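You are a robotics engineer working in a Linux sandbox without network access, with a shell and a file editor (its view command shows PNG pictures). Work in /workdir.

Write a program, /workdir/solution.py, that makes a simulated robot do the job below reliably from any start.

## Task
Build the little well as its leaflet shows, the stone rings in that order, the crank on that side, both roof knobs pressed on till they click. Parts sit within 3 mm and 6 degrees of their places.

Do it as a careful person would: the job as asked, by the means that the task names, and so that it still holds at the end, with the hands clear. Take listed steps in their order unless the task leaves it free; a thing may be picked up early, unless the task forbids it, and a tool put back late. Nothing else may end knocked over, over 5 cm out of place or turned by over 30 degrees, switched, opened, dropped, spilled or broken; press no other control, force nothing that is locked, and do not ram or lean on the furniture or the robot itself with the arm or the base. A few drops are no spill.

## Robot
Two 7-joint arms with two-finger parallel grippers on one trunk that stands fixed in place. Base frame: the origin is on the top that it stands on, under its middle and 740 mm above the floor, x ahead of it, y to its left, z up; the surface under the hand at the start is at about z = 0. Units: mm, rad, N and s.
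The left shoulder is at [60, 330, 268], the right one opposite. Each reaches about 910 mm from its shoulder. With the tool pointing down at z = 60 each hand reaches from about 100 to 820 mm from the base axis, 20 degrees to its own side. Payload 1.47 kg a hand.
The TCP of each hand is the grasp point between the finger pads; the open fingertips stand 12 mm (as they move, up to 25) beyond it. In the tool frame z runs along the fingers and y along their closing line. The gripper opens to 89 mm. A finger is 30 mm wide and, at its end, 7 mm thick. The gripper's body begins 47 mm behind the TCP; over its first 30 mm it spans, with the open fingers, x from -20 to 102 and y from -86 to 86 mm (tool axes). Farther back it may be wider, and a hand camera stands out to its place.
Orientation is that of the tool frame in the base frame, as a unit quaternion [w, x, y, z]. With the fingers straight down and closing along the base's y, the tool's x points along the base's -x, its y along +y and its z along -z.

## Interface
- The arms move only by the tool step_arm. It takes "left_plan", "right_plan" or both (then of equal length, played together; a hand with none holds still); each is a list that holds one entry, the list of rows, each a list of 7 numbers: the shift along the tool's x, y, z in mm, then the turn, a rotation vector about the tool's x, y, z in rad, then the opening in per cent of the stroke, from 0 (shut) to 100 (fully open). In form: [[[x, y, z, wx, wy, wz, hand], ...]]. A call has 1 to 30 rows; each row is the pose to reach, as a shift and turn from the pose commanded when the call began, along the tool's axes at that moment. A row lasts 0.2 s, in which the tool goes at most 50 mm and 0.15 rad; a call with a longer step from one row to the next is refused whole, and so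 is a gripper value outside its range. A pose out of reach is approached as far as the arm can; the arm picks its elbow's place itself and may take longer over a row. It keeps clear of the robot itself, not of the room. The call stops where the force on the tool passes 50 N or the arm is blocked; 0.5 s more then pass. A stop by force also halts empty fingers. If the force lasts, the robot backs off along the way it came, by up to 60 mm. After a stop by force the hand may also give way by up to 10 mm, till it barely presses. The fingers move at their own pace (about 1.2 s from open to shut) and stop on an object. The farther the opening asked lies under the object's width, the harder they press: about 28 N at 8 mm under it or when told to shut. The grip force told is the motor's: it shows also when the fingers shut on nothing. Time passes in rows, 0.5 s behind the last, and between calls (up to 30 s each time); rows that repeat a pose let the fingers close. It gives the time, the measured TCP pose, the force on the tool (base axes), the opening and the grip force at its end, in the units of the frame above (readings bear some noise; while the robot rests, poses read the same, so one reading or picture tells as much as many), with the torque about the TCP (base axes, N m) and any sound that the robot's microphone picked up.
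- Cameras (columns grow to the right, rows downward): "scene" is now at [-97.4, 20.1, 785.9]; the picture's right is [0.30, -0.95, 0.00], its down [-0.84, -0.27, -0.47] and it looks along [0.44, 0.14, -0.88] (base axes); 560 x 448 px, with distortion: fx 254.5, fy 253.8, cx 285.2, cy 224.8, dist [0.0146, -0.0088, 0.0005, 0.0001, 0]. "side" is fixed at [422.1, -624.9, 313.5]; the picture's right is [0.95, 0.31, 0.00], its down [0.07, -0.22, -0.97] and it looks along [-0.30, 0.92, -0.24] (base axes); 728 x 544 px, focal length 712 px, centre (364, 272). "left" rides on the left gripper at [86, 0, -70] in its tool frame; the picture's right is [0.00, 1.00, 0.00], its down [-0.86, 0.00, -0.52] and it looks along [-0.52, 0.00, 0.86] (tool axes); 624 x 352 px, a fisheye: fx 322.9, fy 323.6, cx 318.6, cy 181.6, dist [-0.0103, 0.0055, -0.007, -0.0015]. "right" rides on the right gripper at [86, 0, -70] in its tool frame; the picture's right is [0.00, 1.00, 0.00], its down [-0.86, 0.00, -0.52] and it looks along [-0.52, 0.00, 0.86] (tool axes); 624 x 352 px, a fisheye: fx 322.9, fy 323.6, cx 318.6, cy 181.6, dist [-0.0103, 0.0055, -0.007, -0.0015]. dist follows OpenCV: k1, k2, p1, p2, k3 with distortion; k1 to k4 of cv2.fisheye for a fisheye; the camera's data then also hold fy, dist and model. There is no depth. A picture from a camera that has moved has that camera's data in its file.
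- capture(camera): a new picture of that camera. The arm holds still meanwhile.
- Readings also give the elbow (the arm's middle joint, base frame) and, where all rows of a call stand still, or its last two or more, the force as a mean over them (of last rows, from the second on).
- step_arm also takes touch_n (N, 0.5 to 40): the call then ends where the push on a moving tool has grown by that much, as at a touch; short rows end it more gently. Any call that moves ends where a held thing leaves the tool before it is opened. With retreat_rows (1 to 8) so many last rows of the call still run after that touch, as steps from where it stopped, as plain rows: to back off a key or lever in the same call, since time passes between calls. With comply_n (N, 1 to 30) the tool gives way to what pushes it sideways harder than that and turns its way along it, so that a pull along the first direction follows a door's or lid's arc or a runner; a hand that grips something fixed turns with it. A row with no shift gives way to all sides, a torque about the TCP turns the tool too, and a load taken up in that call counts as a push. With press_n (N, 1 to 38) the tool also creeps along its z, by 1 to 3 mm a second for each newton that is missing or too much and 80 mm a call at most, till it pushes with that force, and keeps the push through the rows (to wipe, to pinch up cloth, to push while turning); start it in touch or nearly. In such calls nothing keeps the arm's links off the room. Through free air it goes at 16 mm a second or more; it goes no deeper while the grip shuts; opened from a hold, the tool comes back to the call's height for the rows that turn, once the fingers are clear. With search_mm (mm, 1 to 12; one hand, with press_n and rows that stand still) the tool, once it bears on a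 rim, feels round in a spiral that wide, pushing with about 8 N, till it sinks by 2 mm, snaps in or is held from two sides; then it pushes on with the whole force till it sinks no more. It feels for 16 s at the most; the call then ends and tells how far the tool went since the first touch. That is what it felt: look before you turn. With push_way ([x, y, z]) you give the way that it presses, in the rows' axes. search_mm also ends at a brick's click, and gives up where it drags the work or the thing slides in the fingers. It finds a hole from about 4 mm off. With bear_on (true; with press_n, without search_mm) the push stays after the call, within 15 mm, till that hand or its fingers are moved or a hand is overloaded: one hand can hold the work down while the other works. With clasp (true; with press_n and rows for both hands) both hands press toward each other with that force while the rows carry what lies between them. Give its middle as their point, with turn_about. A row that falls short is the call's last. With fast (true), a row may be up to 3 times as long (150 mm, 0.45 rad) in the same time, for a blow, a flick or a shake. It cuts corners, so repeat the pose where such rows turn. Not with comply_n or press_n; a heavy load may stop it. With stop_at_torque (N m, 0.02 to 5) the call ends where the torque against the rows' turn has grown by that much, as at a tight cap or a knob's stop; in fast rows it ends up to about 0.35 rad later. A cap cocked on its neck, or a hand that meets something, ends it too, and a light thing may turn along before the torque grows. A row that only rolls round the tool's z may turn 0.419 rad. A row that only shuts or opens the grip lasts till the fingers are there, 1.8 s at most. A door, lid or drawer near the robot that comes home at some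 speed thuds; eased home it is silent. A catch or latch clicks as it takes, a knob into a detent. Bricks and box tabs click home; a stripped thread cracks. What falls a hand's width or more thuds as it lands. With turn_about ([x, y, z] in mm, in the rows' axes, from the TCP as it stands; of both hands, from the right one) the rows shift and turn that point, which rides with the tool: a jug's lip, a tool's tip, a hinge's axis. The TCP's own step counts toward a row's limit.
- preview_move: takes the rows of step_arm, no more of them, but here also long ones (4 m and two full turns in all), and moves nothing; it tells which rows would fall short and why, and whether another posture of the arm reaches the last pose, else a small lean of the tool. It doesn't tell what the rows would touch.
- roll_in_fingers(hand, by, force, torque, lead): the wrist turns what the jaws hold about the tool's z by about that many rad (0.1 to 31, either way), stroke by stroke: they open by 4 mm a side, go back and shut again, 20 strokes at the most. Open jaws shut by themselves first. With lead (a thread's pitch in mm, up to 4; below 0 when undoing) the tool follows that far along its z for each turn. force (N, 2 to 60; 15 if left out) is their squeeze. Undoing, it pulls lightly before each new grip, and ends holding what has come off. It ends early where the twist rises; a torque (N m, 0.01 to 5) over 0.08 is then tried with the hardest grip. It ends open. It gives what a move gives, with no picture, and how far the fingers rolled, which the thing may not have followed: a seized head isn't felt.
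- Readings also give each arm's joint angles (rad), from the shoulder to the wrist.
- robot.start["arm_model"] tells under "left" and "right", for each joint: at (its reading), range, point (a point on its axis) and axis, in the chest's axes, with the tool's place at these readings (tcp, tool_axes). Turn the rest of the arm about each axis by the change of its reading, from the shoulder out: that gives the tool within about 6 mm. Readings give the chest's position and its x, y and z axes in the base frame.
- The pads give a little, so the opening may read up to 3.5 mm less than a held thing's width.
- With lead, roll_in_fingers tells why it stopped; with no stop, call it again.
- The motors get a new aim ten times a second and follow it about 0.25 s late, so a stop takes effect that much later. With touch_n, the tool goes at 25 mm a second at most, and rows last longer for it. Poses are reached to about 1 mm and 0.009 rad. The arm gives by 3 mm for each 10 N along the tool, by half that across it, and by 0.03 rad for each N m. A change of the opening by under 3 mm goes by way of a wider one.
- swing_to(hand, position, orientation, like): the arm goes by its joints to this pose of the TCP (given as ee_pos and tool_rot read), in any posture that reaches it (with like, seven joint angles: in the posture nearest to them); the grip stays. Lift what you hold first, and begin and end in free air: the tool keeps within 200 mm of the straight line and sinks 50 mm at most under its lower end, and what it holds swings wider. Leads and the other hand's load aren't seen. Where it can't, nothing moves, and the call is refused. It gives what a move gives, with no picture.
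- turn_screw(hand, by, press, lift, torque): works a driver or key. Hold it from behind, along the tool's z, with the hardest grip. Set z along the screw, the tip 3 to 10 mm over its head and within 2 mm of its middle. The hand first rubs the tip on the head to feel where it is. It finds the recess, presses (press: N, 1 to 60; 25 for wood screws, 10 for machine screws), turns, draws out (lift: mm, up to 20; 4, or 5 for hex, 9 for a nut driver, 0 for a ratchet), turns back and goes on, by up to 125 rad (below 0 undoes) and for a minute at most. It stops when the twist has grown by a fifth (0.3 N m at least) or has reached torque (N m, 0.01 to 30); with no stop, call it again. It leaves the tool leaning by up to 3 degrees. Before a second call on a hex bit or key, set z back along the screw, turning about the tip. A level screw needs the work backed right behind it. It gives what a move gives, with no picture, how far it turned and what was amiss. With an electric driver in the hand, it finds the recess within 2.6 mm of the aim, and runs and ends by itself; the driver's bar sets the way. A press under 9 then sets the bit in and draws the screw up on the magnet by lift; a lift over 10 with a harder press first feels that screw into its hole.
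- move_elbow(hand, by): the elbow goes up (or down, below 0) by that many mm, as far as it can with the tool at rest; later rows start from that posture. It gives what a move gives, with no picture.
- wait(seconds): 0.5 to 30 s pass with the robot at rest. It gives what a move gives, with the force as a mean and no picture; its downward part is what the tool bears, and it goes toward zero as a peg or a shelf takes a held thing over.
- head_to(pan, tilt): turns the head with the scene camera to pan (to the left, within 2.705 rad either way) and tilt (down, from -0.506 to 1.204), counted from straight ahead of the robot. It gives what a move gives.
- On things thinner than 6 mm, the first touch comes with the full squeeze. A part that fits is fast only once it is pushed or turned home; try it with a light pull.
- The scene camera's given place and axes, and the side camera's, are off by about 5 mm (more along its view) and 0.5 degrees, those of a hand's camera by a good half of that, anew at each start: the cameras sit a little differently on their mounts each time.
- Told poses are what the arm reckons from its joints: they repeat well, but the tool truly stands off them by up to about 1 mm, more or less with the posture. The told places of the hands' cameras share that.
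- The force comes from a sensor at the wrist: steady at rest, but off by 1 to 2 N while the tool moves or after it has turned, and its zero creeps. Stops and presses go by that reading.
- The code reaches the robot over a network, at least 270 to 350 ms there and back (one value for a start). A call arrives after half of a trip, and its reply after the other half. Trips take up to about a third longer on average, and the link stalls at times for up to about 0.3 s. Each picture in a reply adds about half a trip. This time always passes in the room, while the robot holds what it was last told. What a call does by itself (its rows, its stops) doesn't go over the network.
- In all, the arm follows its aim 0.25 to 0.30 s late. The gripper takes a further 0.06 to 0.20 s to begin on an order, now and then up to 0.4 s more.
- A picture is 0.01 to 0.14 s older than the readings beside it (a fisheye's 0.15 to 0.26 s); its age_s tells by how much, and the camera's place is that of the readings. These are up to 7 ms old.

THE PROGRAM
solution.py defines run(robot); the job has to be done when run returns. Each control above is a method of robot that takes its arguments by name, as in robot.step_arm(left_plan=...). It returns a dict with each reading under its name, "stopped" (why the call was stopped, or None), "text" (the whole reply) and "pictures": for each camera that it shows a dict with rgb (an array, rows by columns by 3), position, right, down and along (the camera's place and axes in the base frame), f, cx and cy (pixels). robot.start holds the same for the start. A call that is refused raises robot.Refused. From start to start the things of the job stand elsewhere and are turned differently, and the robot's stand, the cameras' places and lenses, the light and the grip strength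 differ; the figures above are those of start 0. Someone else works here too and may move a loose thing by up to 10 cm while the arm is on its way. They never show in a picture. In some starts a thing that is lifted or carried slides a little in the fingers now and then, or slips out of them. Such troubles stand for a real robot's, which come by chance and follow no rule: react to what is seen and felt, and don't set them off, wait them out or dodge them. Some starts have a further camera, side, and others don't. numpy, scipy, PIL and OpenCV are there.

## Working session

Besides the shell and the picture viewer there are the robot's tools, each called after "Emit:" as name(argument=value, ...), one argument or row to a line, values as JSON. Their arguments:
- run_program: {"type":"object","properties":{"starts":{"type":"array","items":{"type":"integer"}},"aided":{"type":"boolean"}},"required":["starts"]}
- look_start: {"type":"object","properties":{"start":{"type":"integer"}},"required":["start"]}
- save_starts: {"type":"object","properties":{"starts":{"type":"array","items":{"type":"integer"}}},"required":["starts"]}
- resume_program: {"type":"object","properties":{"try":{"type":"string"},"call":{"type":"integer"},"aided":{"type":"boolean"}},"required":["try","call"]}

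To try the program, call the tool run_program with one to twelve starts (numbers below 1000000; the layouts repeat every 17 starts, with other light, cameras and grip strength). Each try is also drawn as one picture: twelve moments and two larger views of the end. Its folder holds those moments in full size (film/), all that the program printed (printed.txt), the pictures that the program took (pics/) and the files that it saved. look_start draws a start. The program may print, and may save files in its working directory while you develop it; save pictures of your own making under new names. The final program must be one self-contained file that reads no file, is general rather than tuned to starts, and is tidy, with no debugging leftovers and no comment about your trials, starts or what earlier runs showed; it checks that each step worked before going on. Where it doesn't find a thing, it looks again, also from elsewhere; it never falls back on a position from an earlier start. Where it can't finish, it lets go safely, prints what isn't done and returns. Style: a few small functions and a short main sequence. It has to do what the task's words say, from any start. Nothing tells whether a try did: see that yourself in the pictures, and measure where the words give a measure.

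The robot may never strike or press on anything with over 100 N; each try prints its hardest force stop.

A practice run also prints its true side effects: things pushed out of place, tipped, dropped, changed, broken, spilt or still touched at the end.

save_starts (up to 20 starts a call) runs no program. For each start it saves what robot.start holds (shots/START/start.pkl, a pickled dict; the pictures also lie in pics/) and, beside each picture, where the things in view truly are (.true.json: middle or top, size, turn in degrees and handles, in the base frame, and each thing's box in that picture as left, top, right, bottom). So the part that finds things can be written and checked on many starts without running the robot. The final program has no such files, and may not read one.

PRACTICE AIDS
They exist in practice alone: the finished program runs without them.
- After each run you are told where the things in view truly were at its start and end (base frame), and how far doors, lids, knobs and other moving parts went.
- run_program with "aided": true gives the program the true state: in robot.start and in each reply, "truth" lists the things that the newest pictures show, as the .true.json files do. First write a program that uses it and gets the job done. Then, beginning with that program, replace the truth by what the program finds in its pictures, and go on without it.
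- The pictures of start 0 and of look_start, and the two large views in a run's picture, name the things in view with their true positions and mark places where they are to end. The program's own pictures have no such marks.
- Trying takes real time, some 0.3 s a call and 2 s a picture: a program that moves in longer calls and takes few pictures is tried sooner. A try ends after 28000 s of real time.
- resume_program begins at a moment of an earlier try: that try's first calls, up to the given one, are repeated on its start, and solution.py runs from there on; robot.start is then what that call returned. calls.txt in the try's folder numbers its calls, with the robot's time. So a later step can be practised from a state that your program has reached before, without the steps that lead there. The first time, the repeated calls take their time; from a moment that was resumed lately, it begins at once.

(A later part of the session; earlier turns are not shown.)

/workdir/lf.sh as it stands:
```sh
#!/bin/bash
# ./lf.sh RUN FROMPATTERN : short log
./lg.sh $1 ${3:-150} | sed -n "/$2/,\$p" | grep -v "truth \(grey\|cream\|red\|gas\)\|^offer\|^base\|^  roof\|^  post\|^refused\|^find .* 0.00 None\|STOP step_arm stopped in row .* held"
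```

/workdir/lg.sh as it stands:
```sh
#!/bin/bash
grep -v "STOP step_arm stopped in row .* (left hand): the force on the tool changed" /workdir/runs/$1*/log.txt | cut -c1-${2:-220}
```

```bash
cd /workdir && ./lf.sh 025_start70 "STEP 5" 170 | head -80; cat dev/dry.py dev/dryall.sh dev/x3.py
```

```text
== STEP 5 post clock 403.40 cpu 96.11 call 185
hold post cost 1.97 ready True lean 0.00 [ -0.     0.   116.92]
look post 0.49 [-0.31 -0.38  0.31] other 0.49 [298.2  325.06   0.     0.     0.     9.06]
between 0.49 of 0.44 0.66 [0.56 0.32 0.22] hold [  0.     0.   170.92]
shut 12.00 spin 0.00
INDUCED DROP post mid [333.5 288.1 202. ]
TROUBLE the post slipped out of the fingers 433.00 [332.1 241.1 215.9]
hunch post 1 0.34 [ 319.08  308.41   38.29 -103.32    2.3    -3.49]
find post  1 0.40 [319.17 303.04  34.8  -99.87   0.45  -5.47]
    truth well post [268. 327.  84.] -171.00 0
    truth well post [332. 385.  20.] -81.00 103
hold post cost 5.18 ready True lean 0.00 [ -0.     0.   116.92]
look post 0.50 [-0.25  0.25 -0.01] other 0.33 [ 297.97  325.25    0.     -0.     -0.   -171.09]
between 0.62 of 0.54 0.66 [0.26 0.28 0.66] hold [  0.    -0.   170.93]
shut 12.00 spin 0.00
    truth-mine in tool [ 1.29 -0.09  0.11] yaw -0.16 tilt 0
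hold firm 0.73 [ 0.3  -0.53 -0.68] slid 0.71 [-0.69  0.89  1.17] 
insert [0. 0.] short 18.30 of 18 foot [ 0.22 -0.01]
    truth-mine in tool [1.03 0.08 0.59] yaw -0.18 tilt 1
    truth-mine in tool [0.99 0.33 0.6 ] yaw -0.18 tilt 1
hold firm 0.74 [0.13 0.03 0.7 ] slid 0.74 [-1.11  1.42  1.2 ] 
insert [0. 0.] short 0.44 of 18 foot [0.42 0.54]
check 0.54 1.76 [-0.59  0.59  0.17 -0.08 -0.36 -0.07]
== STEP 6 post clock 508.80 cpu 120.25 call 236
hold post cost 135.53 ready False lean 90.00 [-20.42   0.   102.  ]
look post 0.50 [-0.47  0.09 -0.75] other 0.32 [325.75 401.95   0.     0.     0.   -88.64]
between 0.24 of 0.55 0.71 [-0.06 -3.45 -0.2 ] hold [  5.41 -11.47  92.99]
TROUBLE the post isn't between the fingers 525.60 [324.7 408.5  36.6]
hold post cost 135.62 ready False lean 90.00 [-20.42   0.   102.  ]
look post 0.48 [-1.14  2.09  0.03] other 0.41 [ 316.94  310.26   34.66 -101.23    6.82   -4.72]
between 0.23 of 0.52 0.86 [-0.15 -3.26 -0.26] hold [ 11.84   5.57 -83.33]
TROUBLE the post isn't between the fingers 548.10 [327.8 408.4  36.4]
hold post cost 137.66 ready False lean 90.00 [-20.42   0.   102.  ]
look post 0.50 [-3.58  1.07  0.11] other 0.34 [ 332.68  416.87    7.88  -13.93 -105.68  142.38]
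between 0.22 of 0.55 0.90 [ 0.64 -2.11 -0.25] hold [ 13.9    7.85 -81.58]
TROUBLE the post isn't between the fingers 566.20 [330.3 413.8  34.6]
hold roof cost 53.18 ready False lean 0.00 [ 0.   -0.   53.47]
look roof 0.41 [-0.88 -0.74 -0.16] other 0.41 [417.48 452.08   0.     0.     0.    14.44]
between 0.54 of 0.59 0.84 [-0.22 -0.32  0.05] hold [  0.    -0.   165.56]
shut 14.00 spin -0.00
    truth-mine in tool [1.88 0.47 0.63] yaw 0.41 tilt 0
hold firm 0.66 [0.71 0.7  0.18] slid 0.67 [0.64 0.89 0.14] 
set down roof [265.42 -39.83  -0.98] tilt 0.00 9.17
hold post cost 140.68 ready False lean 90.00 [-20.42   0.   102.  ]
look post 0.48 [5.22 5.3  0.86] other 0.39 [ 311.6   311.71   33.87 -100.26    6.3   -13.96]
between 0.21 of 0.53 0.86 [ 0.02 -2.95 -0.17] hold [ 10.93   4.99 -77.03]
TROUBLE the post isn't between the fingers 621.70 [333.5 413.2  34.8]
hold post cost 139.45 ready False lean 90.00 [-20.42   0.   102.  ]
look post 0.52 [-0.97  1.08 -1.01] other 0.35 [ 316.5   340.33   33.12 -102.26   12.8   -11.13]
between 0.26 of 0.60 0.75 [-0.79  4.53  0.23] hold [  5.44 -13.34 103.17]
TROUBLE the post isn't between the fingers 644.30 [333.6 412.5  34.2]
hold post cost 141.73 ready False lean 90.00 [-20.42   0.   102.  ]
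look post 0.56 [-3.35  1.08 -1.06] other 0.34 [ 316.13  340.16   33.95 -102.64   13.13  -12.84]
between 0.29 of 0.63 0.74 [-0.79  3.63  0.12] hold [  6.53 -16.01 104.5 ]
TROUBLE the post isn't between the fingers 661.70 [335.1 413.9  33.4]
hold post cost 139.26 ready False lean 90.00 [-20.42   0.   102.  ]
look post 0.50 [0.28 1.77 0.88] other 0.30 [313.41 333.79  31.82 -99.98  15.35 -13.79]
between 0.27 of 0.54 0.86 [-0.21 -0.18 -0.34] hold [ 14.48   6.75 -72.39]
TROUBLE the post isn't between the fingers 684.90 [337.8 414.   32.5]
hold post cost 138.88 ready False lean 90.00 [-20.42   0.   102.  ]
look post 0.48 [-0.29  2.38  0.25] other 0.35 [ 305.75  316.32   37.95 -103.56   14.51  -18.57]
between 0.20 of 0.53 0.88 [-0.6   2.62  0.06] hold [ 14.49   6.7  -69.48]
TROUBLE the post isn't between the fingers 706.90 [341.  413.9  33. ]
FAILED gave up on the post
END 711.70 187.80
# planning only: kinematic fake robot, perfect perception
from data import *
import time,sys,copy
def quat(P): return np.roll(Rotation.from_matrix(P[:3,:3]).as_quat(),1).tolist()
class Dry:
    class Refused(Exception): pass
    def __init__(s,st):
        s.start=st; s.r={k:v for k,v in st.items() if k not in('pictures','arm_model')}; s.r['text']=''; s.r['stopped']=None; s.arms={}; s.width=0; s.calls=0; s.minwall=1e3; s.minself=1e3; s.trace=[]
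    def set(s,h,j):
        a=s.arms[h]; P=a.tools(j); s.r=dict(s.r); s.r.update({h+'_joint angles':j.tolist(),h+'_ee_pos':spot(P).tolist(),h+'_tool_rot':quat(P)})
    def swing_to(s,hand,position,orientation,like): s.calls+=1; s.set(hand,np.array(like)); s.minself=min(s.minself,s.arms[hand].link_room(np.array([like]),s.arms[hand].room.fixed())[0]); s.trace.append(('swing',np.array(like))); return s.r
    def preview_move(s,**k): return {'text':'every row is in reach'}
    def step_arm(s,left_plan,**o):
        s.calls+=1; a=s.arms['left']; j=np.array(s.r['left_joint angles']); P=a.aim
        for row in left_plan[0]:
            goal=P@twist([*row[:3],*np.degrees(row[3:6])]); j,miss=a.converge(j[None],goal[None],6); j=j[0]
            lr=a.link_room(j[None],a.room.fixed())[0]; s.minself=min(s.minself,lr)
            if miss[0]>2 or (j<a.limits[:,0]).any() or (j>a.limits[:,1]).any(): print('   !! limit',j,miss)
        s.set('left',j); s.r['left_gripper_width']=max(row[6]*.888,s.width if row[6]==0 else 0); return s.r
def setup(s,jitter=None):
    st=start(s); rb=Dry(st); room=Room(); arm=Arm(rb,'left',room); right=Arm(rb,'right',room); rb.arms=dict(left=arm,right=right)
    room.wall=13+arm.leftmost(); room.idle_arm=park(right); T=runtruth(s)
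    room.base.pose=T['base'][0]; room.wall=spot(room.base.pose)[1]+340; room.leaflet.pose=T['leaflet'][0]; room.block.pose=T['block'][0]; room.clutter=55
    room.block.riders=[Thing('post',P) for P in T['post']]; room.parts=list(room.block.riders)+[Thing(k,P) for k in T if k not in('post','block','base','leaflet') for P in T[k]]
    return rb,arm,room
def patch(rb=None,verbose=False):
  S.log=(lambda *a:print('     ',*[('%.2f'%x if isinstance(x,float) else x) for x in a]) if a[0] in ('offer','hold','set down') else None) if verbose else (lambda *a:print('[set down',a[1],a[2][:2].round(),'tilt %.0f]'%a[4],end=' ') if a[0]=='set down' else print('[%s lean %.0f c %.0f]'%(a[1],a[7],a[3]),end=' ') if a[0]=='hold' else None); S.DEV=lambda *a:None
  class NoView: screens=[]
  def again(arm,room,part): arm.robot.width=part.kind.pinch.width
  Arm.look=lambda s:NoView(); S.look_again=again; S.measure_hold=lambda *a:True; S.measure_base=lambda *a:None; S.measure_posts=lambda *a:None; S.faced=lambda n,p,*a:p
  S.fit=lambda shape,pose,*a,**k:Fit(pose,1.0,1.0); S.read_rings=lambda *a:['grey ring','cream ring','grey ring','red ring']; S.read_crank=lambda *a:0
  def insert(arm,room,place,goal,nudge):
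    home=room.base.pose@goal@inv(arm.held); come_down(arm,home,5); arm.clicked=True; return 0
  S.insert=insert
  def find(arm,room,thing,around): thing.kind=KINDS[thing.name]; thing.pose=thing.haunts[0] if is_upright(thing.haunts[0]) else shift(*spot(thing.haunts[0])[:2])
  S.find=find
def build(rb,arm,room):
    for name,place in read_steps(arm,room):
        rb.minself=1e3; n=len(rb.trace); t1=time.process_time(); print('  ',name,end=' ')
        try: fit_part(arm,room,name,place)
        except Trouble as e: print('FAILED',e); break
        print('swings',len(rb.trace)-n,'room %.0f'%rb.minself,'cpu %.1f'%(time.process_time()-t1),flush=True)
    withdraw(arm,room)
if __name__=='__main__':
  patch()
  for s in map(int,sys.argv[1:]):
    rb,arm,room=setup(s); print('== layout',s); build(rb,arm,room)
cd /workdir/dev; export OMP_NUM_THREADS=1 OPENBLAS_NUM_THREADS=1; (python3 dry.py 0 2 4 6 8 10 12 14 16 > o1.txt 2>&1 &  python3 dry.py 1 3 5 7 9 11 13 15 > o2.txt 2>&1; wait); cat o1.txt o2.txt | awk '/layout|FAIL|Trying|limit|Error|File|set down|Could/ || / c [3-9][0-9]\]| c 1[0-9][0-9]/ || ($(NF-2)<22) || ($(NF-4)>5) || ($NF>9)' | uniq
# dry runs with a fallen or moved part
from dry import *
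import traceback
patch()
for seed in map(int,sys.argv[1:]):
    dice=np.random.default_rng(seed); s=int(dice.integers(17)); rb,arm,room=setup(s); steps=read_steps(arm,room)
    K=int(dice.choice([0,2,3,4,4,4,5,5,6,6,7,8,9,10,10,11,11]))
    for name,place in steps[:K]:
        p=[t for t in room.loose if t.name==name][0]; p.pose=room.base.pose@place.pose; room.base.riders.append(p)
        if p in room.block.riders: room.block.riders.remove(p)
    name,place=steps[K]; p=[t for t in room.loose if t.name==name][0]
    if p in room.block.riders: room.block.riders.remove(p)
    old=p.pose; b=spot(room.base.pose)
    if name in TUMBLED: p.kind=TUMBLED[name]
    for _ in range(200):
        at=spot(old)+(b-spot(old))*dice.choice([0,dice.uniform(),1])+dice.normal(0,35,3); rest=p.kind.lying if p.kind.lying is not None else np.eye(4)
        if name=='post': rest=rest@turn(z=dice.choice([0,90,180]))@shift(z=0); rest=shift(-60)@rest
        P=shift(*at[:2])@turn(z=dice.uniform(0,360))@rest
        if name=='post' and skin(placed(P,p.kind.shape),5)[:,2].min()<-1: continue
        P=dropped(p.kind.shape,P,room.things([p]))
        if distance(room.things([p])+arm.column+room.fixed(),skin(placed(P,p.kind.shape),5)).min()>-0.5 and np.ptp(moved(P,p.kind.probes)[:,2])<25 and spot(P@p.kind.shape[0].pose)[2]<35: break
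    p.pose=P; arm.grip=20
    for t in room.loose:
        if t.name==name and t is not p: t.name='other'
    arm.travel([shift(*b[:2],300)@turn(z=180)@DOWN])
    print(seed,'layout',s,name,'at',(spot(P@p.kind.shape[0].pose)-b).round(),'axis',P[:3,2].round(1),end=' '); t1=time.process_time()
    try: fit_part(arm,room,name,place); print('ok %.0f'%(time.process_time()-t1))
    except Trouble as e: print('FAILED',e)
    except Exception: traceback.print_exc()
    sys.stdout.flush()
```

```bash
cd /workdir && ./lg.sh 025_start71 170 | sed -n '/DROPS/,$p' | grep -v "^find\|^hunch" | head -75; ./lg.sh 025_start78 150 | sed -n '/STEP 10/,$p' | grep -v "truth \(grey\|cream\|red\|gas\)\|^offer\|^base\|^  roof\|^  post\|^refused\|^find .* 0.00 None" | head -60
```

```text
DROPS [(0, 'brought'), (5, 'lifted'), (9, 'mid')]
rings [-0.01  0.01 -0.    0.12] [-0.13 -0.08 -0.11 -1.  ]
crank [0.17 0.01]
wall 488 base [234.8  148.75  -0.01   0.02   0.12 -90.01] 6
== STEP 0 grey ring clock 79.30 cpu 36.14 call 24
offer grey ring 4.15 grey ring 0.11
offer grey ring 14.17 grey ring 0.20
hold grey ring cost 4.06 ready True lean 0.00 [-0.   -0.   24.04]
look grey ring 0.57 [-0.75 -0.87  0.  ] other 0.57 [ 276.3  -136.68    0.      0.      0.      0.  ]
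between 0.51 of 0.61 1.00 [-0.42  0.37  0.01] hold [ -0.  -0. -15.]
shut 52.40 spin 0.00
INDUCED DROP grey ring brought [242.9 149.1  97.4]
TROUBLE the grey ring slipped out of the fingers 106.90 [242.9 148.6  97.5]
    truth grey stone ring [244. 151.  20.] 1.00 0
    truth cream stone ring [263. -24.   6.] 38.00 0
    truth grey stone ring [103.  43.   6.] 83.00 0
    truth red stone ring [ 116. -133.    6.] -90.00 0
    truth gas ring [ 296. -490.   42.] -90.00 0
offer grey ring 25.68 grey ring 0.05
offer grey ring 14.36 grey ring 0.20
hold grey ring cost 63.74 ready False lean 16.00 [-1.    0.   27.32]
look grey ring 0.42 [1.22 0.31 0.  ] other 0.42 [103.27  41.8    0.     0.     0.     0.  ]
between 0.55 of 0.58 1.00 [ 0.71  0.04 -0.  ] hold [ -25.05    0.   -178.25]
shut 53.20 spin -0.00
    truth-mine in tool [ 0.4   0.29 -0.56] yaw  tilt 0
hold firm 0.39 [-0.29  1.23 -0.67] slid 0.40 [-0.83  0.63 -1.08] 
set down grey ring [194.8  -91.25  -0.8 ] tilt 0.00 9.87
offer grey ring 25.10 grey ring 0.05
offer grey ring 4.04 grey ring 0.12
hold grey ring cost 51.00 ready False lean 0.00 [ 0.   -0.   24.04]
look grey ring 0.54 [-0.21 -0.09  0.  ] other 0.54 [194.59 -91.34   0.     0.     0.     0.  ]
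between 0.48 of 0.60 1.00 [0.73 0.6  0.  ] hold [  -0.   -0. -165.]
shut 53.60 spin 0.00
    truth-mine in tool [ 0.15 -0.17  0.36] yaw  tilt 0
hold firm 0.46 [0.65 1.33 0.68] slid 0.52 [-0.37  1.47 -0.9 ] 
set down grey ring [194.8  -91.25  -0.8 ] tilt 0.00 8.52
offer grey ring 25.10 grey ring 0.05
offer grey ring 3.81 grey ring 0.12
hold grey ring cost 50.67 ready False lean 0.00 [ 0.   -0.   24.04]
look grey ring 0.54 [-0.33 -0.05  0.  ] other 0.54 [194.47 -91.3    0.     0.     0.     0.  ]
between 0.48 of 0.58 1.00 [0.49 0.38 0.  ] hold [  -0.   -0. -165.]
shut 53.60 spin 0.00
    truth-mine in tool [-0.22 -0.22 -0.24] yaw  tilt 0
hold firm 0.51 [-0.32  0.99 -0.39] slid 0.53 [-0.95  0.88 -1.02] 
set down grey ring [194.8  -91.25  -0.8 ] tilt 0.00 8.51
offer grey ring 25.36 grey ring 0.05
offer grey ring 4.52 grey ring 0.12
hold grey ring cost 50.58 ready False lean 0.00 [ 0.   -0.   24.04]
look grey ring 0.54 [-0.31 -0.39  0.  ] other 0.54 [194.48 -91.64   0.     0.     0.     0.  ]
between 0.48 of 0.59 1.00 [0.87 0.23 0.  ] hold [  -0.   -0. -165.]
shut 53.20 spin -0.00
    truth-mine in tool [-0.01  0.55  0.16] yaw  tilt 0
hold firm 0.52 [ 0.25  1.24 -0.2 ] slid 0.55 [-0.58  1.19 -1.01] 
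set down grey ring [194.8  -91.25  -0.8 ] tilt 0.00 8.51
offer grey ring 25.26 grey ring 0.05
offer grey ring 3.80 grey ring 0.12
hold grey ring cost 50.63 ready False lean 0.00 [ 0.   -0.   24.04]
look grey ring 0.52 [-0.23 -0.13  0.  ] other 0.52 [194.56 -91.38   0.     0.     0.     0.  ]
between 0.50 of 0.58 1.00 [0.76 0.12 0.01] hold [  -0.   -0. -165.]
shut 53.20 spin 0.00
    truth-mine in tool [ 0.3  -0.18  1.06] yaw  tilt 0
hold firm 0.48 [1.04 1.27 0.11] slid 0.54 [-0.04  1.62 -0.88] 
set down grey ring [194.8  -91.25  -0.8 ] tilt 0.00 8.52
offer grey ring 25.35 grey ring 0.05
offer grey ring 3.79 grey ring 0.12
hold grey ring cost 50.58 ready False lean 0.00 [ 0.   -0.   24.04]
look grey ring 0.56 [-0.55 -0.03  0.  ] other 0.56 [194.25 -91.28   0.     0.     0.     0.  ]
between 0.47 of 0.60 1.00 [ 0.5   0.69 -0.  ] hold [  -0.   -0. -165.]
shut 53.20 spin 0.00
    truth-mine in tool [-0.28 -0.06  0.56] yaw  tilt 0
hold firm 0.47 [0.68 1.24 0.42] slid 0.56 [-0.63  1.9  -0.9 ] 
set down grey ring [194.8  -91.25  -0.8 ] tilt 0.00 8.52
offer grey ring 25.27 grey ring 0.05
offer grey ring 3.80 grey ring 0.12
hold grey ring cost 50.64 ready False lean 0.00 [ 0.   -0.   24.04]
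== STEP 10 knob clock 797.70 cpu 194.30 call 396
hold knob cost 6.02 ready True lean 8.00 [-0.57 -0.99 29.83]
look knob 0.46 [ 0.79 -0.97  0.  ] other 0.47 [197.27 -12.49   0.     0.     0.     0.  ]
between 0.57 of 0.54 1.00 [-0.01 -0.12  0.02] hold [  8.38  -4.84 119.77]
shut 14.50 spin 0.00
INDUCED DROP knob mid [210.1  -5.2 113.6]
TROUBLE the knob slipped out of the fingers 828.30 [293.4 106.3 221.6]
hunch knob 1 0.34 [208.52  40.63   0.     0.     0.     0.  ]
find knob  1 0.46 [208.19  35.34   0.     0.     0.     0.  ]
    truth roof knob [207.  37.   7.] 114.00 84
    truth roof knob [385. 284.   9.] -148.00 0
hold knob cost 5.40 ready True lean 8.00 [ 1.1  -0.3  29.83]
look knob 0.40 [ 1.01 -0.21  0.  ] other 0.40 [209.23  35.11   0.     0.     0.     0.  ]
between 0.33 of 0.47 1.00 [ 0.7  -0.96  0.03] hold [  11.51    1.52 -164.63]
shut 19.10 spin -0.00
TROUBLE missed the knob 858.00 [210.7  34.1  30.1]
hold knob cost 5.23 ready True lean 8.00 [ 0.    1.14 29.83]
look knob 0.40 [-2.93 -4.49  0.  ] other 0.40 [206.24  30.52   0.     0.     0.     0.  ]
between 0.46 of 0.49 1.00 [-0.06 -1.72  0.03] hold [ -6.28  -6.28 -89.84]
shut 14.80 spin -0.00
    truth-mine in tool [-6.88  0.07  2.67] yaw  tilt 84
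    truth-mine in tool [-6.38 -0.34  1.9 ] yaw  tilt 84
hold firm 0.29 [-1.42  0.13  0.03] slid 0.37 [ 3.33 -7.23 -2.48] 
hold firm 0.33 [-0.15  1.08 -0.05] slid 0.37 [-1.83  1.47 -8.31] 
insert [0. 0.] short 6.53 of 7 foot [ 0.73 -0.22]
    truth-mine in tool [-4.84 -1.39  2.45] yaw  tilt 84
    truth-mine in tool [-5.08 -1.28  2.89] yaw  tilt 84
hold firm 0.32 [ 0.34 -0.95 -0.  ] slid 0.37 [ 3.71 -5.88 -0.62] 
insert [0. 0.] short 6.08 of 7 foot [0.23 0.2 ]
    truth-mine in tool [-5.24  0.09  3.05] yaw  tilt 84
    truth-mine in tool [-5.19 -0.35  2.73] yaw  tilt 84
hold firm 0.31 [-0.41 -0.08  0.02] slid 0.35 [ 2.35 -5.47 -0.16] 
insert [0.9 0. ] short 6.45 of 7 foot [ 0.23 -0.59]
    truth-mine in tool [-5.23 -0.72  2.41] yaw  tilt 84
    truth-mine in tool [-5.13 -0.27  3.1 ] yaw  tilt 84
hold firm 0.35 [ 0.33  0.21 -0.  ] slid 0.35 [ 3.79 -5.81 -2.14] 
insert [-0.9  0. ] short 5.19 of 7 foot [-0.05  0.1 ]
    truth-mine in tool [-5.18 -0.03  2.14] yaw  tilt 84
    truth-mine in tool [-5.2   0.07  2.75] yaw  tilt 84
hold firm 0.34 [-0.23 -0.05 -0.  ] slid 0.31 [-0.28  0.23  1.2 ] 
insert [0.  0.9] short 5.73 of 7 foot [-0.38 -0.22]
    truth-mine in tool [-4.68 -0.28  2.61] yaw  tilt 84
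    truth-mine in tool [-4.76 -0.12  2.29] yaw  tilt 84
hold firm 0.33 [-0.17 -0.03 -0.  ] slid 0.32 [-0.26  0.26  0.94] 
insert [ 0.  -0.9] short 6.06 of 7 foot [-0.06  0.21]
    truth-mine in tool [-5.02 -0.04  3.06] yaw  tilt 84
    truth-mine in tool [-4.33 -0.04  2.95] yaw  tilt 84
hold firm 0.34 [0.13 0.3  0.01] slid 0.36 [ 3.76 -5.94 -2.93] 
insert [1.8 0. ] short 6.34 of 7 foot [ 0.06 -0.11]
    truth-mine in tool [-5.   -0.31  2.29] yaw  tilt 84
    truth-mine in tool [-5.45 -1.01  2.23] yaw  tilt 84
hold firm 0.35 [-0.08  0.13  0.01] slid 0.37 [-0.42  0.61  1.53] 
insert [-1.8  0. ] short 4.75 of 7 foot [-0.01  0.46]
    truth-mine in tool [-5.25 -0.69  2.71] yaw  tilt 84
    truth-mine in tool [-4.53 -0.49  2.1 ] yaw  tilt 84
hold firm 0.31 [ 0.2  -0.41  0.01] slid 0.38 [ 4.21 -6.18 -3.45] 
insert [0.9 0.9] short 6.21 of 7 foot [ 0.2  -0.51]
    truth-mine in tool [-5.23 -0.58  2.16] yaw  tilt 84
    truth-mine in tool [-5.66 -0.18  2.63] yaw  tilt 84
hold firm 0.36 [-0.2   0.69  0.04] slid 0.35 [-2.03  2.6   4.26] 
```

```bash
cd /workdir && for r in 73 80 83; do echo "=== $r"; ./lg.sh 025_start$r 150 | sed -n '/STEP 0/,$p' | grep "^== STEP\|^hold [a-eg-z]\|TROUBLE\|INDUCED\|set down\|FAILED\|refused" | head -48; done
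```

```text
=== 73
== STEP 0 grey ring clock 83.80 cpu 39.19 call 23
hold grey ring cost 3.01 ready True lean 0.00 [ 0.   -0.   24.04]
TROUBLE the grey ring slipped out of the fingers 106.10 [424.8 336.   96.2]
hold grey ring cost 3.18 ready True lean 0.00 [ 0.   -0.   24.04]
== STEP 1 cream ring clock 169.00 cpu 62.17 call 61
hold post cost 53.66 ready False lean 0.00 [ -0.     0.   116.92]
set down post [267.3  -40.15   0.  ] tilt 0.00 7.68
refused the robot refused a move: it found no way there; nothing moved [-0.2  -0.61 -0.01  2.97  0.02  1.34  0.04] [165.08 346.78 100.64] [18.41 18.41
refused the robot refused a move: it found no way there; nothing moved [-0.2  -0.61 -0.01  2.97  0.02  1.34  0.04] [165.08 346.78 100.64] [24.62 18.41
hold cream ring cost 76.44 ready True lean 32.00 [ 2.43  0.65 28.64]
TROUBLE the cream ring didn't go in 314.20 [295.  199.8  97.8]
TROUBLE found no clear way 316.00 [295.  199.9 103.8]
TROUBLE found no clear way 316.00 [295.  199.9 103.8]
TROUBLE found no clear way 316.00 [295.  199.9 103.8]
TROUBLE found no clear way 316.00 [295.  199.9 103.8]
TROUBLE found no clear way 316.00 [295.  199.9 103.8]
TROUBLE found no clear way 316.00 [295.  199.9 103.8]
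TROUBLE found no clear way 316.00 [295.  199.9 103.8]
FAILED gave up on the cream ring
=== 80
== STEP 0 grey ring clock 80.60 cpu 39.33 call 24
hold grey ring cost 2.26 ready True lean 0.00 [-0.   -0.   24.04]
== STEP 1 cream ring clock 123.70 cpu 46.31 call 48
hold cream ring cost 2.21 ready True lean 0.00 [-0.    0.   24.04]
== STEP 2 grey ring clock 165.10 cpu 52.83 call 73
hold post cost 55.63 ready False lean 0.00 [ -0.     0.   116.92]
set down post [266.74 -18.89   0.  ] tilt 0.00 7.88
refused the robot refused a move: it found no way there; nothing moved [-0.03 -0.63  0.01  2.98 -0.01  1.35 -0.02] [161.19 335.83 100.64] [57.85 16.06
refused the robot refused a move: it found no way there; nothing moved [-0.03 -0.63  0.01  2.98 -0.01  1.35 -0.02] [161.19 335.83 100.64] [54.53 16.06
refused the robot refused a move: it found no way there; nothing moved [-0.03 -0.63  0.01  2.98 -0.01  1.35 -0.02] [161.19 335.83 100.64] [53.87 16.06
TROUBLE a move fell short 209.20 [169.3 331.3 103.2]
hold grey ring cost 67.27 ready True lean 32.00 [ 2.52 -0.   28.64]
TROUBLE a move fell short 224.40 [161.5 335.8  39.1]
TROUBLE a move fell short 225.50 [161.6 335.9  39. ]
TROUBLE a move fell short 226.50 [161.7 335.9  39. ]
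TROUBLE a move fell short 227.60 [161.7 335.9  39. ]
TROUBLE a move fell short 228.70 [161.7 335.9  39. ]
TROUBLE a move fell short 229.80 [161.6 335.9  39. ]
TROUBLE a move fell short 230.90 [161.7 335.9  39. ]
FAILED gave up on the grey ring
=== 83
== STEP 0 grey ring clock 102.90 cpu 39.81 call 30
hold grey ring cost 3.23 ready True lean 0.00 [-0.   -0.   24.04]
== STEP 1 cream ring clock 151.00 cpu 47.50 call 55
hold cream ring cost 2.29 ready True lean 0.00 [-0.   -0.   24.04]
== STEP 2 grey ring clock 197.10 cpu 54.08 call 80
hold grey ring cost 3.16 ready True lean 0.00 [-0.    0.   24.04]
== STEP 3 red ring clock 239.40 cpu 59.53 call 105
hold red ring cost 16.96 ready True lean 16.00 [-0.6   1.04 26.62]
== STEP 4 pail clock 282.50 cpu 65.39 call 130
hold pail cost 10.84 ready True lean 8.00 [-0.94  0.   36.83]
hold pail cost 9.91 ready True lean 8.00 [-0.94  0.   36.83]
INDUCED DROP pail lifted [282.   79.3 109. ]
TROUBLE the pail slipped out of the fingers 310.30 [282.3  79.1 109.1]
hold pail cost 10.49 ready True lean 8.00 [ 0.94  0.   36.83]
== STEP 5 post clock 373.70 cpu 91.97 call 175
hold post cost 2.65 ready True lean 0.00 [ -0.     0.   116.92]
== STEP 6 post clock 422.20 cpu 98.64 call 201
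hold post cost 4.37 ready True lean 0.00 [ -0.     0.   116.92]
== STEP 7 windlass clock 502.10 cpu 104.55 call 255
hold windlass cost 1.55 ready True lean 0.00 [-0.    0.   26.99]
INDUCED DROP windlass lifted [411.7 238.9  99.5]
TROUBLE the windlass slipped out of the fingers 522.50 [411.9 238.9  99.2]
hold windlass cost 7.87 ready True lean 0.00 [-0.    0.   26.99]
== STEP 8 beam clock 599.60 cpu 126.32 call 302
hold beam cost 3.38 ready True lean 0.00 [ 0.   -0.   26.99]
== STEP 9 roof clock 649.70 cpu 131.03 call 332
hold roof cost 10.23 ready True lean 8.00 [ 0.73 -0.   55.31]
== STEP 10 knob clock 705.00 cpu 137.77 call 362
hold knob cost 6.50 ready True lean 8.00 [-0.81 -0.81 29.83]
INDUCED DROP knob mid [183.6  -1.7 139.2]
TROUBLE the knob slipped out of the fingers 736.70 [269.5  93.8 231.1]
hold knob cost 5.66 ready True lean 8.00 [-0.99  0.57 29.83]
TROUBLE the knob doesn't sit right 806.10 [304.2 250.4 219.5]
refused the robot refused a move: it found no way there; nothing moved [ 0.05 -0.6  -0.01  2.97  0.02  1.33  0.04] [166.22 320.15  98.13] [61.3  19.27
refused the robot refused a move: it found no way there; nothing moved [ 0.05 -0.6  -0.01  2.97  0.02  1.33  0.04] [166.22 320.15  98.13] [66.32 19.27
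TROUBLE a move fell short 819.60 [170.5 319.4 102.5]
hold knob cost 59.75 ready True lean 8.00 [ 0.57  0.99 29.83]
TROUBLE missed the knob 842.90 [310.7 246.4 192.6]
refused the robot refused a move: it found no way there; nothing moved [-0.12 -0.6   0.18  2.97  0.11  1.33 -0.05] [166.22 320.15  98.13] [86.14 19.27
refused the robot refused a move: it found no way there; nothing moved [-0.12 -0.6   0.18  2.97  0.11  1.33 -0.05] [166.22 320.15  98.13] [98.6  19.27
TROUBLE a move fell short 859.50 [171.1 319.9 100.2]
refused the robot refused a move: it found no way there; nothing moved [-0.12 -0.6   0.18  2.97  0.11  1.33 -0.05] [166.22 320.15  98.13] [24.46 19.27
hold knob cost 36.15 ready True lean 32.00 [ 1.95 -0.   32.13]
refused the robot refused a move: it found no way there; nothing moved [-0.12 -0.6   0.18  2.97  0.11  1.33 -0.05] [166.18 319.66  98.13] [23.18 19.06
TROUBLE a move fell short 878.20 [170.6 320.4 100.5]
refused the robot refused a move: it found no way there; nothing moved [-0.12 -0.6   0.18  2.97  0.11  1.33 -0.05] [166.18 319.66  98.13] [23.18 19.06
TROUBLE a move fell short 886.50 [170.6 320.4 100.5]
refused the robot refused a move: it found no way there; nothing moved [-0.12 -0.6   0.18  2.97  0.11  1.33 -0.05] [166.18 319.66  98.13] [23.18 19.06
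```

```bash
cd /workdir && grep -h -B3 "slipped out" runs/02[0-3]*/log.txt | cut -c1-170 | grep -v "^--" | head -60; grep -c SLID runs/02[23]*/log.txt | tr '\n' ' '
```

```text
between 0.42 1.00 [0.3  0.67 0.01] hold [-25.07  25.07  87.44]
shut 53.60
  STOP swing_to stopped (left hand): the held thing left the tool; the commanded pose is now the measured one opening 0.00
TROUBLE the cream ring slipped out of the fingers 193.30 [167.8 164.  125.6]
look post 0.35 [ 0.22  0.43 -0.1 ] other 0.20 60.21
between 0.48 0.76 [ 0.9  -0.63 -0.45] hold [ -24.79   -0.41 -176.41]
shut 12.00
TROUBLE the post slipped out of the fingers 439.30 [256.1 197.  193.9]
between 0.55 1.00 [0.14 0.05 0.01] hold [ -0.   0. -30.]
shut 53.10
  STOP step_arm stopped in row 5 (left hand): the held thing left the tool; the commanded pose is now the measured one opening 0.00
TROUBLE the grey ring slipped out of the fingers 196.60 [274.9  37.4  95.5]
look roof 0.46 [-0.48 -0.67 -0.42] other 0.46 1.14
between 0.48 0.91 [0.09 0.11 0.12] hold [ -33.98   -5.03 -159.87]
shut 14.00
TROUBLE the roof slipped out of the fingers 576.80 [222.7 426.3 129.6]
look roof 0.62 [-0.31  0.84 -0.53] other 0.62 1.50
between 0.64 0.84 [ 0.29 -0.11  0.19] hold [ -0.     0.   -79.24]
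shut 14.10
TROUBLE the roof slipped out of the fingers 548.70 [377.4 483.2 125.5]
between 0.42 1.00 [ 0.12 -0.12 -0.  ] hold [ -34.36   -4.52 -161.66]
shut 52.80 spin 0.00
  STOP step_arm stopped in row 5 (left hand): the held thing left the tool; the commanded pose is now the measured one opening 0.00
TROUBLE the cream ring slipped out of the fingers 169.30 [170.  302.5 100.5]
between 0.46 1.00 [-0.51  0.46  0.  ] hold [-0. -0. 30.]
shut 56.00 spin 0.00
  STOP step_arm stopped in row 5 (left hand): the held thing left the tool; the commanded pose is now the measured one opening 0.00
TROUBLE the red ring slipped out of the fingers 235.20 [ 116.7 -134.2   94.9]
look roof 0.47 [-0.05  0.93 -0.09] other 0.47 [391.02 323.53   0.     0.     0.    78.04]
between 0.53 0.85 [-0.06 -0.28 -0.05] hold [ -0.     0.   -78.04]
shut 14.00 spin 0.00
TROUBLE the roof slipped out of the fingers 596.70 [391.5 324.  125.9]
between 0.51 1.00 [-0.33  0.44 -0.01] hold [ 0. -0.  0.]
shut 57.20 spin -0.00
  STOP swing_to stopped (left hand): the held thing left the tool; the commanded pose is now the measured one opening 0.00
TROUBLE the red ring slipped out of the fingers 243.10 [249.8 110.6 109.3]
shut 16.10 spin -0.00
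    truth-mine in tool [-0.73 -1.57  0.21] yaw -180.08 tilt 0
  TEXT heard: thud
TROUBLE the beam slipped out of the fingers 495.30 [254.2 151.3 212.7]
runs/022_start34/log.txt:0 runs/022_start35/log.txt:0 runs/022_start37/log.txt:0 runs/022_start38/log.txt:0 runs/022_start39/log.txt:0 runs/022_start40/log.txt:0 runs/022_start41/log.txt:0 runs/022_start42/log.txt:1 runs/022_start44/log.txt:0 runs/022_start45/log.txt:0 runs/022_start48/log.txt:0 runs/022_start49/log.txt:0 runs/023_start51/log.txt:3 runs/023_start52/log.txt:0 runs/023_start53/log.txt:2 runs/023_start54/log.txt:0 runs/023_start56/log.txt:0 runs/023_start57/log.txt:0 runs/023_start62/log.txt:0 runs/023_start63/log.txt:0 runs/023_start64/log.txt:0 runs/023_start65/log.txt:0 runs/023_start66/log.txt:0 runs/023_start67/log.txt:0 
```

```bash
cd /workdir && cp -r src dev/src_0745 && grep -h "SLID" runs/02[235]*/log.txt | cut -c1-120 | head -40; ./lg.sh 025_start73 150 | sed -n '/hold cream ring cost 76/,$p' | head -24
```

```text
hold firm 0.35 [-1.41 -1.29 -0.63] slid 0.56 [-2.67  0.07 -0.1 ] SLID
hold firm 0.26 [-2.   -0.05  1.76] slid 0.51 [-1.79  2.94  8.7 ] SLID
hold firm 0.49 [-1.54 -0.84 -0.12] slid 0.68 [-2.19  2.79  0.76] SLID
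hold firm 0.37 [1.39 0.49 0.03] slid 0.60 [-3.43  0.43  0.59] SLID
hold firm 0.18 [ 2.29  1.36 -0.94] slid 0.49 [-0.78  5.38 -0.98] SLID
hold firm 0.39 [-0.55  1.09 -0.16] slid 0.54 [-3.21  0.98 -0.72] SLID
hold firm 0.22 [ 1.25  0.04 -0.02] slid 0.40 [-2.21 -1.42 -2.12] SLID
hold firm 0.36 [-0.36  0.93  2.33] slid 0.53 [ 0.99 -0.92  4.6 ] SLID
hold firm 0.44 [ 2.   -0.25  1.12] slid 0.59 [ 1.72  1.15 -1.41] SLID
hold firm 0.16 [-0.75  1.23  1.46] slid 0.26 [ 1.37 -8.37 -8.93] SLID
hold firm 0.17 [-0.15  0.86  0.55] slid 0.24 [ 3.99 -5.21  7.28] SLID
hold firm 0.17 [ 0.47 -0.21  1.34] slid 0.24 [ 1.3  -2.45  8.06] SLID
hold firm 0.15 [ 1.5  -0.04  1.45] slid 0.27 [-0.8  -0.49 12.74] SLID
hold firm 0.33 [0.91 0.13 1.72] slid 0.45 [2.66 0.95 6.51] SLID
hold firm 0.33 [ 1.57 -0.47 -0.62] slid 0.43 [1.12 3.24 3.87] SLID
hold firm 0.28 [-1.17  1.07 -0.74] slid 0.42 [-2.01  4.61  1.59] SLID
hold firm 0.12 [0.56 0.   0.04] slid 0.27 [-2.86 -0.69  0.22] SLID
hold firm 0.32 [ 0.5  -0.28  0.06] slid 0.44 [-1.15 -3.5  -2.09] SLID
hold firm 0.28 [-0.1   0.38  0.35] slid 0.41 [ 1.54 -1.84  2.9 ] SLID
hold firm 0.35 [ 1.45 -0.22 -0.07] slid 0.53 [ 2.91 -1.37 -6.93] SLID
hold firm 0.23 [-1.61 -0.68 -0.16] slid 0.30 [ 1.88  1.78 -1.68] SLID
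hold cream ring cost 76.44 ready True lean 32.00 [ 2.43  0.65 28.64]
look cream ring 0.46 [0.05 1.29 0.  ] other 0.46 [162.66 347.41   0.     0.     0.     0.  ]
between 0.48 of 0.51 1.00 [-1.23 -0.13 -0.01] hold [ 45.61  -6.   159.07]
shut 53.10 spin -0.00
    truth-mine in tool [ 1.23 -0.21  1.19] yaw  tilt 41
hold firm 0.16 [-0.75  1.23  1.46] slid 0.26 [ 1.37 -8.37 -8.93] SLID
base 0.60 0.82 [-0.12  0.42  0.29  0.02]
insert [0. 0.] short 57.52 of 34 foot [2.54 0.8 ]
    truth-mine in tool [-0.11 -0.63  6.08] yaw  tilt 49
    truth-mine in tool [ 0.29 -0.37  4.72] yaw  tilt 49
hold firm 0.25 [-0.93 -0.32  1.66] slid 0.29 [ 2.46 -6.44  2.94] 
insert [0. 0.] short 56.68 of 34 foot [-0.83  0.06]
    truth-mine in tool [1.08 0.32 5.76] yaw  tilt 45
    truth-mine in tool [0.96 0.27 5.71] yaw  tilt 45
hold firm 0.22 [-1.59 -0.58  0.72] slid 0.28 [ 1.64 -2.23  4.56] 
insert [0.9 0. ] short 55.68 of 34 foot [ 0.39 -0.55]
    truth-mine in tool [1.15 0.16 5.72] yaw  tilt 41
    truth-mine in tool [0.54 0.05 5.34] yaw  tilt 41
hold firm 0.17 [-0.15  0.86  0.55] slid 0.24 [ 3.99 -5.21  7.28] SLID
insert [-0.9  0. ] short 54.58 of 34 foot [-0.17  0.7 ]
    truth-mine in tool [ 1.49 -0.32  5.44] yaw  tilt 39
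    truth-mine in tool [ 0.89 -0.63  5.94] yaw  tilt 39
hold firm 0.17 [ 0.47 -0.21  1.34] slid 0.24 [ 1.3  -2.45  8.06] SLID
insert [0.  0.9] short 53.78 of 34 foot [-0.11 -0.34]
```

```bash
cd /workdir && for r in 72 76 69 68; do echo "=== $r"; ./lg.sh 025_start$r 150 | grep "^== STEP\|^hold [a-eg-z]\|TROUBLE\|INDUCED\|set down\|FAILED\|truth [rt][oi][on][f ]\|truth well\|truth wind\|^find.* [0-9] 0.[2-9]" | tail -32; done
```

```text
=== 72
hold roof cost 2.91 ready True lean 0.00 [ 0.   -0.   53.47]
== STEP 10 knob clock 677.10 cpu 127.68 call 366
hold knob cost 6.15 ready True lean 8.00 [ 0.3   1.1  29.83]
INDUCED DROP knob mid [197.2  87.  132.1]
TROUBLE the knob slipped out of the fingers 708.60 [263.8 148.9 222.9]
find knob  1 0.36 [291.57  14.65   7.1  -46.97  80.83  46.97]
    truth roof knob [ 463. -114.    9.] -179.00 0
    truth roof knob [294.  23.   7.] -117.00 87
hold knob cost 7.45 ready True lean 8.00 [ 0.81 -0.81 29.83]
== STEP 11 knob clock 771.30 cpu 148.57 call 414
hold knob cost 126.06 ready False lean 66.00 [-22.92   0.    11.01]
hold knob cost 80.32 ready False lean 32.00 [-19.96   0.    21.8 ]
hold knob cost 7.05 ready True lean 8.00 [-0.57 -0.99 29.83]
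TROUBLE the knob slipped out of the fingers 819.90 [295.9  20.2 101.8]
find knob  1 0.50 [294.62  18.08   0.     0.     0.     0.  ]
    truth roof knob [306. 252. 173.] -134.00 0
    truth roof knob [292.  22.   7.] -133.00 87
hold knob cost 5.73 ready True lean 8.00 [ 0.99  0.57 29.83]
hold knob cost 119.57 ready False lean 56.00 [ 16.33 -16.33  13.87]
TROUBLE found no clear way 859.30 [289.3  25.2 102.1]
TROUBLE found no clear way 859.30 [289.3  25.2 102.1]
TROUBLE found no clear way 859.30 [289.3  25.2 102.1]
TROUBLE found no clear way 859.30 [289.3  25.2 102.1]
TROUBLE found no clear way 859.30 [289.3  25.2 102.1]
INDUCED DROP knob mid [309.8  -5.8 109.8]
TROUBLE the knob slipped out of the fingers 871.30 [321.2 -37.2 101.7]
find knob  1 0.44 [334.75 -67.12   0.     0.     0.     0.  ]
    truth roof knob [306. 252. 173.] -134.00 0
    truth roof knob [336. -67.   7.] -70.00 84
hold knob cost 5.79 ready True lean 8.00 [ 1.1   0.3  29.83]
TROUBLE the knob doesn't sit right 1016.10 [305.3 144.7 222.1]
FAILED gave up on the knob
=== 76
INDUCED DROP knob lifted [380.3 -70.  101.7]
TROUBLE the knob slipped out of the fingers 719.10 [379.5 -70.2 102. ]
find knob  1 0.31 [ 419.77 -112.69    7.1   -40.5    83.23   40.5 ]
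    truth roof knob [ 423. -105.    7.] 49.00 85
    truth roof knob [352.  71.   9.] -70.00 0
hold knob cost 5.83 ready True lean 8.00 [-0.99  0.57 29.83]
== STEP 11 knob clock 777.40 cpu 192.25 call 406
hold knob cost 85.13 ready False lean 40.00 [-21.55   0.    19.33]
TROUBLE the knob isn't between the fingers 792.40 [433.8 -96.9  29. ]
hold knob cost 84.98 ready False lean 40.00 [-21.55   0.    19.33]
hold knob cost 5.12 ready True lean 8.00 [-0.81  0.81 29.83]
TROUBLE the knob didn't go in 912.70 [302.2 148.9 216. ]
set down knob [266.33 -39.28  -0.5 ] tilt 0.00 4.20
hold knob cost 4.65 ready True lean 8.00 [-0.81  0.81 29.83]
TROUBLE the knob didn't go in 1042.40 [307.  146.4 215.3]
set down knob [268.33 -41.51  -0.5 ] tilt 0.00 4.72
hold knob cost 4.93 ready True lean 8.00 [ 0.99 -0.57 29.83]
TROUBLE the knob didn't go in 1170.60 [305.3 147.3 214.6]
set down knob [266.67 -40.13  -0.5 ] tilt 0.00 4.37
hold knob cost 4.29 ready True lean 8.00 [ 0.99 -0.57 29.83]
TROUBLE the knob didn't go in 1299.50 [306.9 145.5 215.1]
set down knob [266.18 -39.63  -0.5 ] tilt 0.00 4.38
hold knob cost 4.74 ready True lean 8.00 [-0.81  0.81 29.83]
TROUBLE the knob didn't go in 1426.40 [306.5 150.7 214.3]
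set down knob [265.36 -39.72  -0.5 ] tilt 0.00 4.50
hold knob cost 4.30 ready True lean 8.00 [-0.81  0.81 29.83]
TROUBLE the knob didn't go in 1554.50 [302.5 140.7 213.6]
set down knob [266.76 -39.89  -0.5 ] tilt 0.00 4.36
hold knob cost 4.36 ready True lean 8.00 [-0.81  0.81 29.83]
TROUBLE the knob didn't go in 1681.00 [305.4 149.  214.2]
FAILED gave up on the knob
set down knob [266.88 -39.25  -0.5 ] tilt 0.00 4.69
=== 69
hold post cost 2.35 ready True lean 0.00 [ -0.     0.   116.92]
== STEP 6 post clock 451.20 cpu 118.01 call 218
hold post cost 1.89 ready True lean 0.00 [ -0.    -0.   116.92]
== STEP 7 windlass clock 492.20 cpu 122.89 call 242
hold windlass cost 1.40 ready True lean 0.00 [-0.    0.   26.99]
== STEP 8 beam clock 546.50 cpu 127.68 call 273
hold beam cost 2.57 ready True lean 0.00 [-0.    0.   26.99]
== STEP 9 roof clock 602.20 cpu 133.33 call 304
hold roof cost 2.49 ready True lean 0.00 [ 0.   -0.   53.47]
INDUCED DROP roof lifted [419.7 812.  125.2]
TROUBLE the roof slipped out of the fingers 623.00 [420.2 812.1 125.4]
find roof  1 0.52 [420.02 811.29   0.     0.     0.     7.84]
    truth well roof [419. 812.  18.] 8.00 0
hold roof cost 2.46 ready True lean 0.00 [-0.    0.   53.47]
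== STEP 10 knob clock 707.00 cpu 168.75 call 351
hold knob cost 5.76 ready True lean 8.00 [ 0.3   1.1  29.83]
INDUCED DROP knob mid [416.6 703.1 138.2]
TROUBLE the knob slipped out of the fingers 737.30 [371.  684.8 223.1]
find knob  1 0.48 [363.57 699.43   0.     0.     0.     0.  ]
    truth roof knob [361. 700.   7.] 68.00 116
    truth roof knob [500. 475.   9.] 139.00 0
hold knob cost 5.64 ready True lean 8.00 [-0.99  0.57 29.83]
== STEP 11 knob clock 796.60 cpu 189.20 call 401
TROUBLE can't get at the knob 796.60 [304.  651.5 224. ]
TROUBLE can't get at the knob 796.60 [304.  651.5 224. ]
TROUBLE can't get at the knob 796.60 [304.  651.5 224. ]
TROUBLE can't get at the knob 796.60 [304.  651.5 224. ]
TROUBLE can't get at the knob 796.60 [304.  651.5 224. ]
TROUBLE can't get at the knob 796.60 [304.  651.5 224. ]
TROUBLE can't get at the knob 796.60 [304.  651.5 224. ]
TROUBLE can't get at the knob 796.60 [304.  651.5 224. ]
FAILED gave up on the knob
=== 68
find grey ring  0 0.49 [ 68.08 103.72   0.     0.     0.     0.  ]
find knob  0 0.56 [392.81 130.27   0.     0.     0.     0.  ]
find knob  0 0.55 [115.81 -40.2    0.     0.     0.     0.  ]
find pail  0 0.30 [179.85  -4.93   0.     0.     0.    16.69]
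== STEP 0 grey ring clock 85.30 cpu 37.60 call 24
hold grey ring cost 3.18 ready True lean 0.00 [-0.   -0.   24.04]
== STEP 1 cream ring clock 130.00 cpu 44.81 call 48
hold cream ring cost 56.22 ready True lean 32.00 [ 0.65 -2.43 28.64]
== STEP 2 grey ring clock 174.30 cpu 50.41 call 73
hold grey ring cost 54.16 ready True lean 32.00 [ 2.52 -0.   28.64]
== STEP 3 red ring clock 215.60 cpu 55.90 call 98
hold red ring cost 3.63 ready True lean 0.00 [ 0.   -0.   23.31]
== STEP 4 pail clock 258.00 cpu 62.16 call 122
hold pail cost 14.21 ready True lean 16.00 [-0.71 -0.26 38.16]
== STEP 5 post clock 299.90 cpu 67.55 call 147
hold post cost 5.23 ready True lean 0.00 [ -0.     0.   116.92]
== STEP 6 post clock 346.30 cpu 73.71 call 173
hold post cost 19.19 ready True lean 24.00 [  1.2    0.   120.87]
== STEP 7 windlass clock 397.90 cpu 79.04 call 204
hold windlass cost 2.17 ready True lean 0.00 [-0.    0.   26.99]
INDUCED DROP windlass mid [345.1 206.5 146.7]
TROUBLE the windlass slipped out of the fingers 422.50 [277.7 129.8 221.7]
find windlass  1 0.41 [304.24 207.75   4.48 -22.46  19.34 -98.77]
    truth windlass [311. 194.   8.] -99.00 94
TROUBLE can't get at the windlass 435.50 [302.3 215.1 187.7]
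TROUBLE can't get at the windlass 435.50 [302.3 215.1 187.7]
TROUBLE can't get at the windlass 435.50 [302.3 215.1 187.7]
TROUBLE can't get at the windlass 435.50 [302.3 215.1 187.7]
TROUBLE can't get at the windlass 435.50 [302.3 215.1 187.7]
TROUBLE can't get at the windlass 435.50 [302.3 215.1 187.7]
TROUBLE can't get at the windlass 435.50 [302.3 215.1 187.7]
FAILED gave up on the windlass
```

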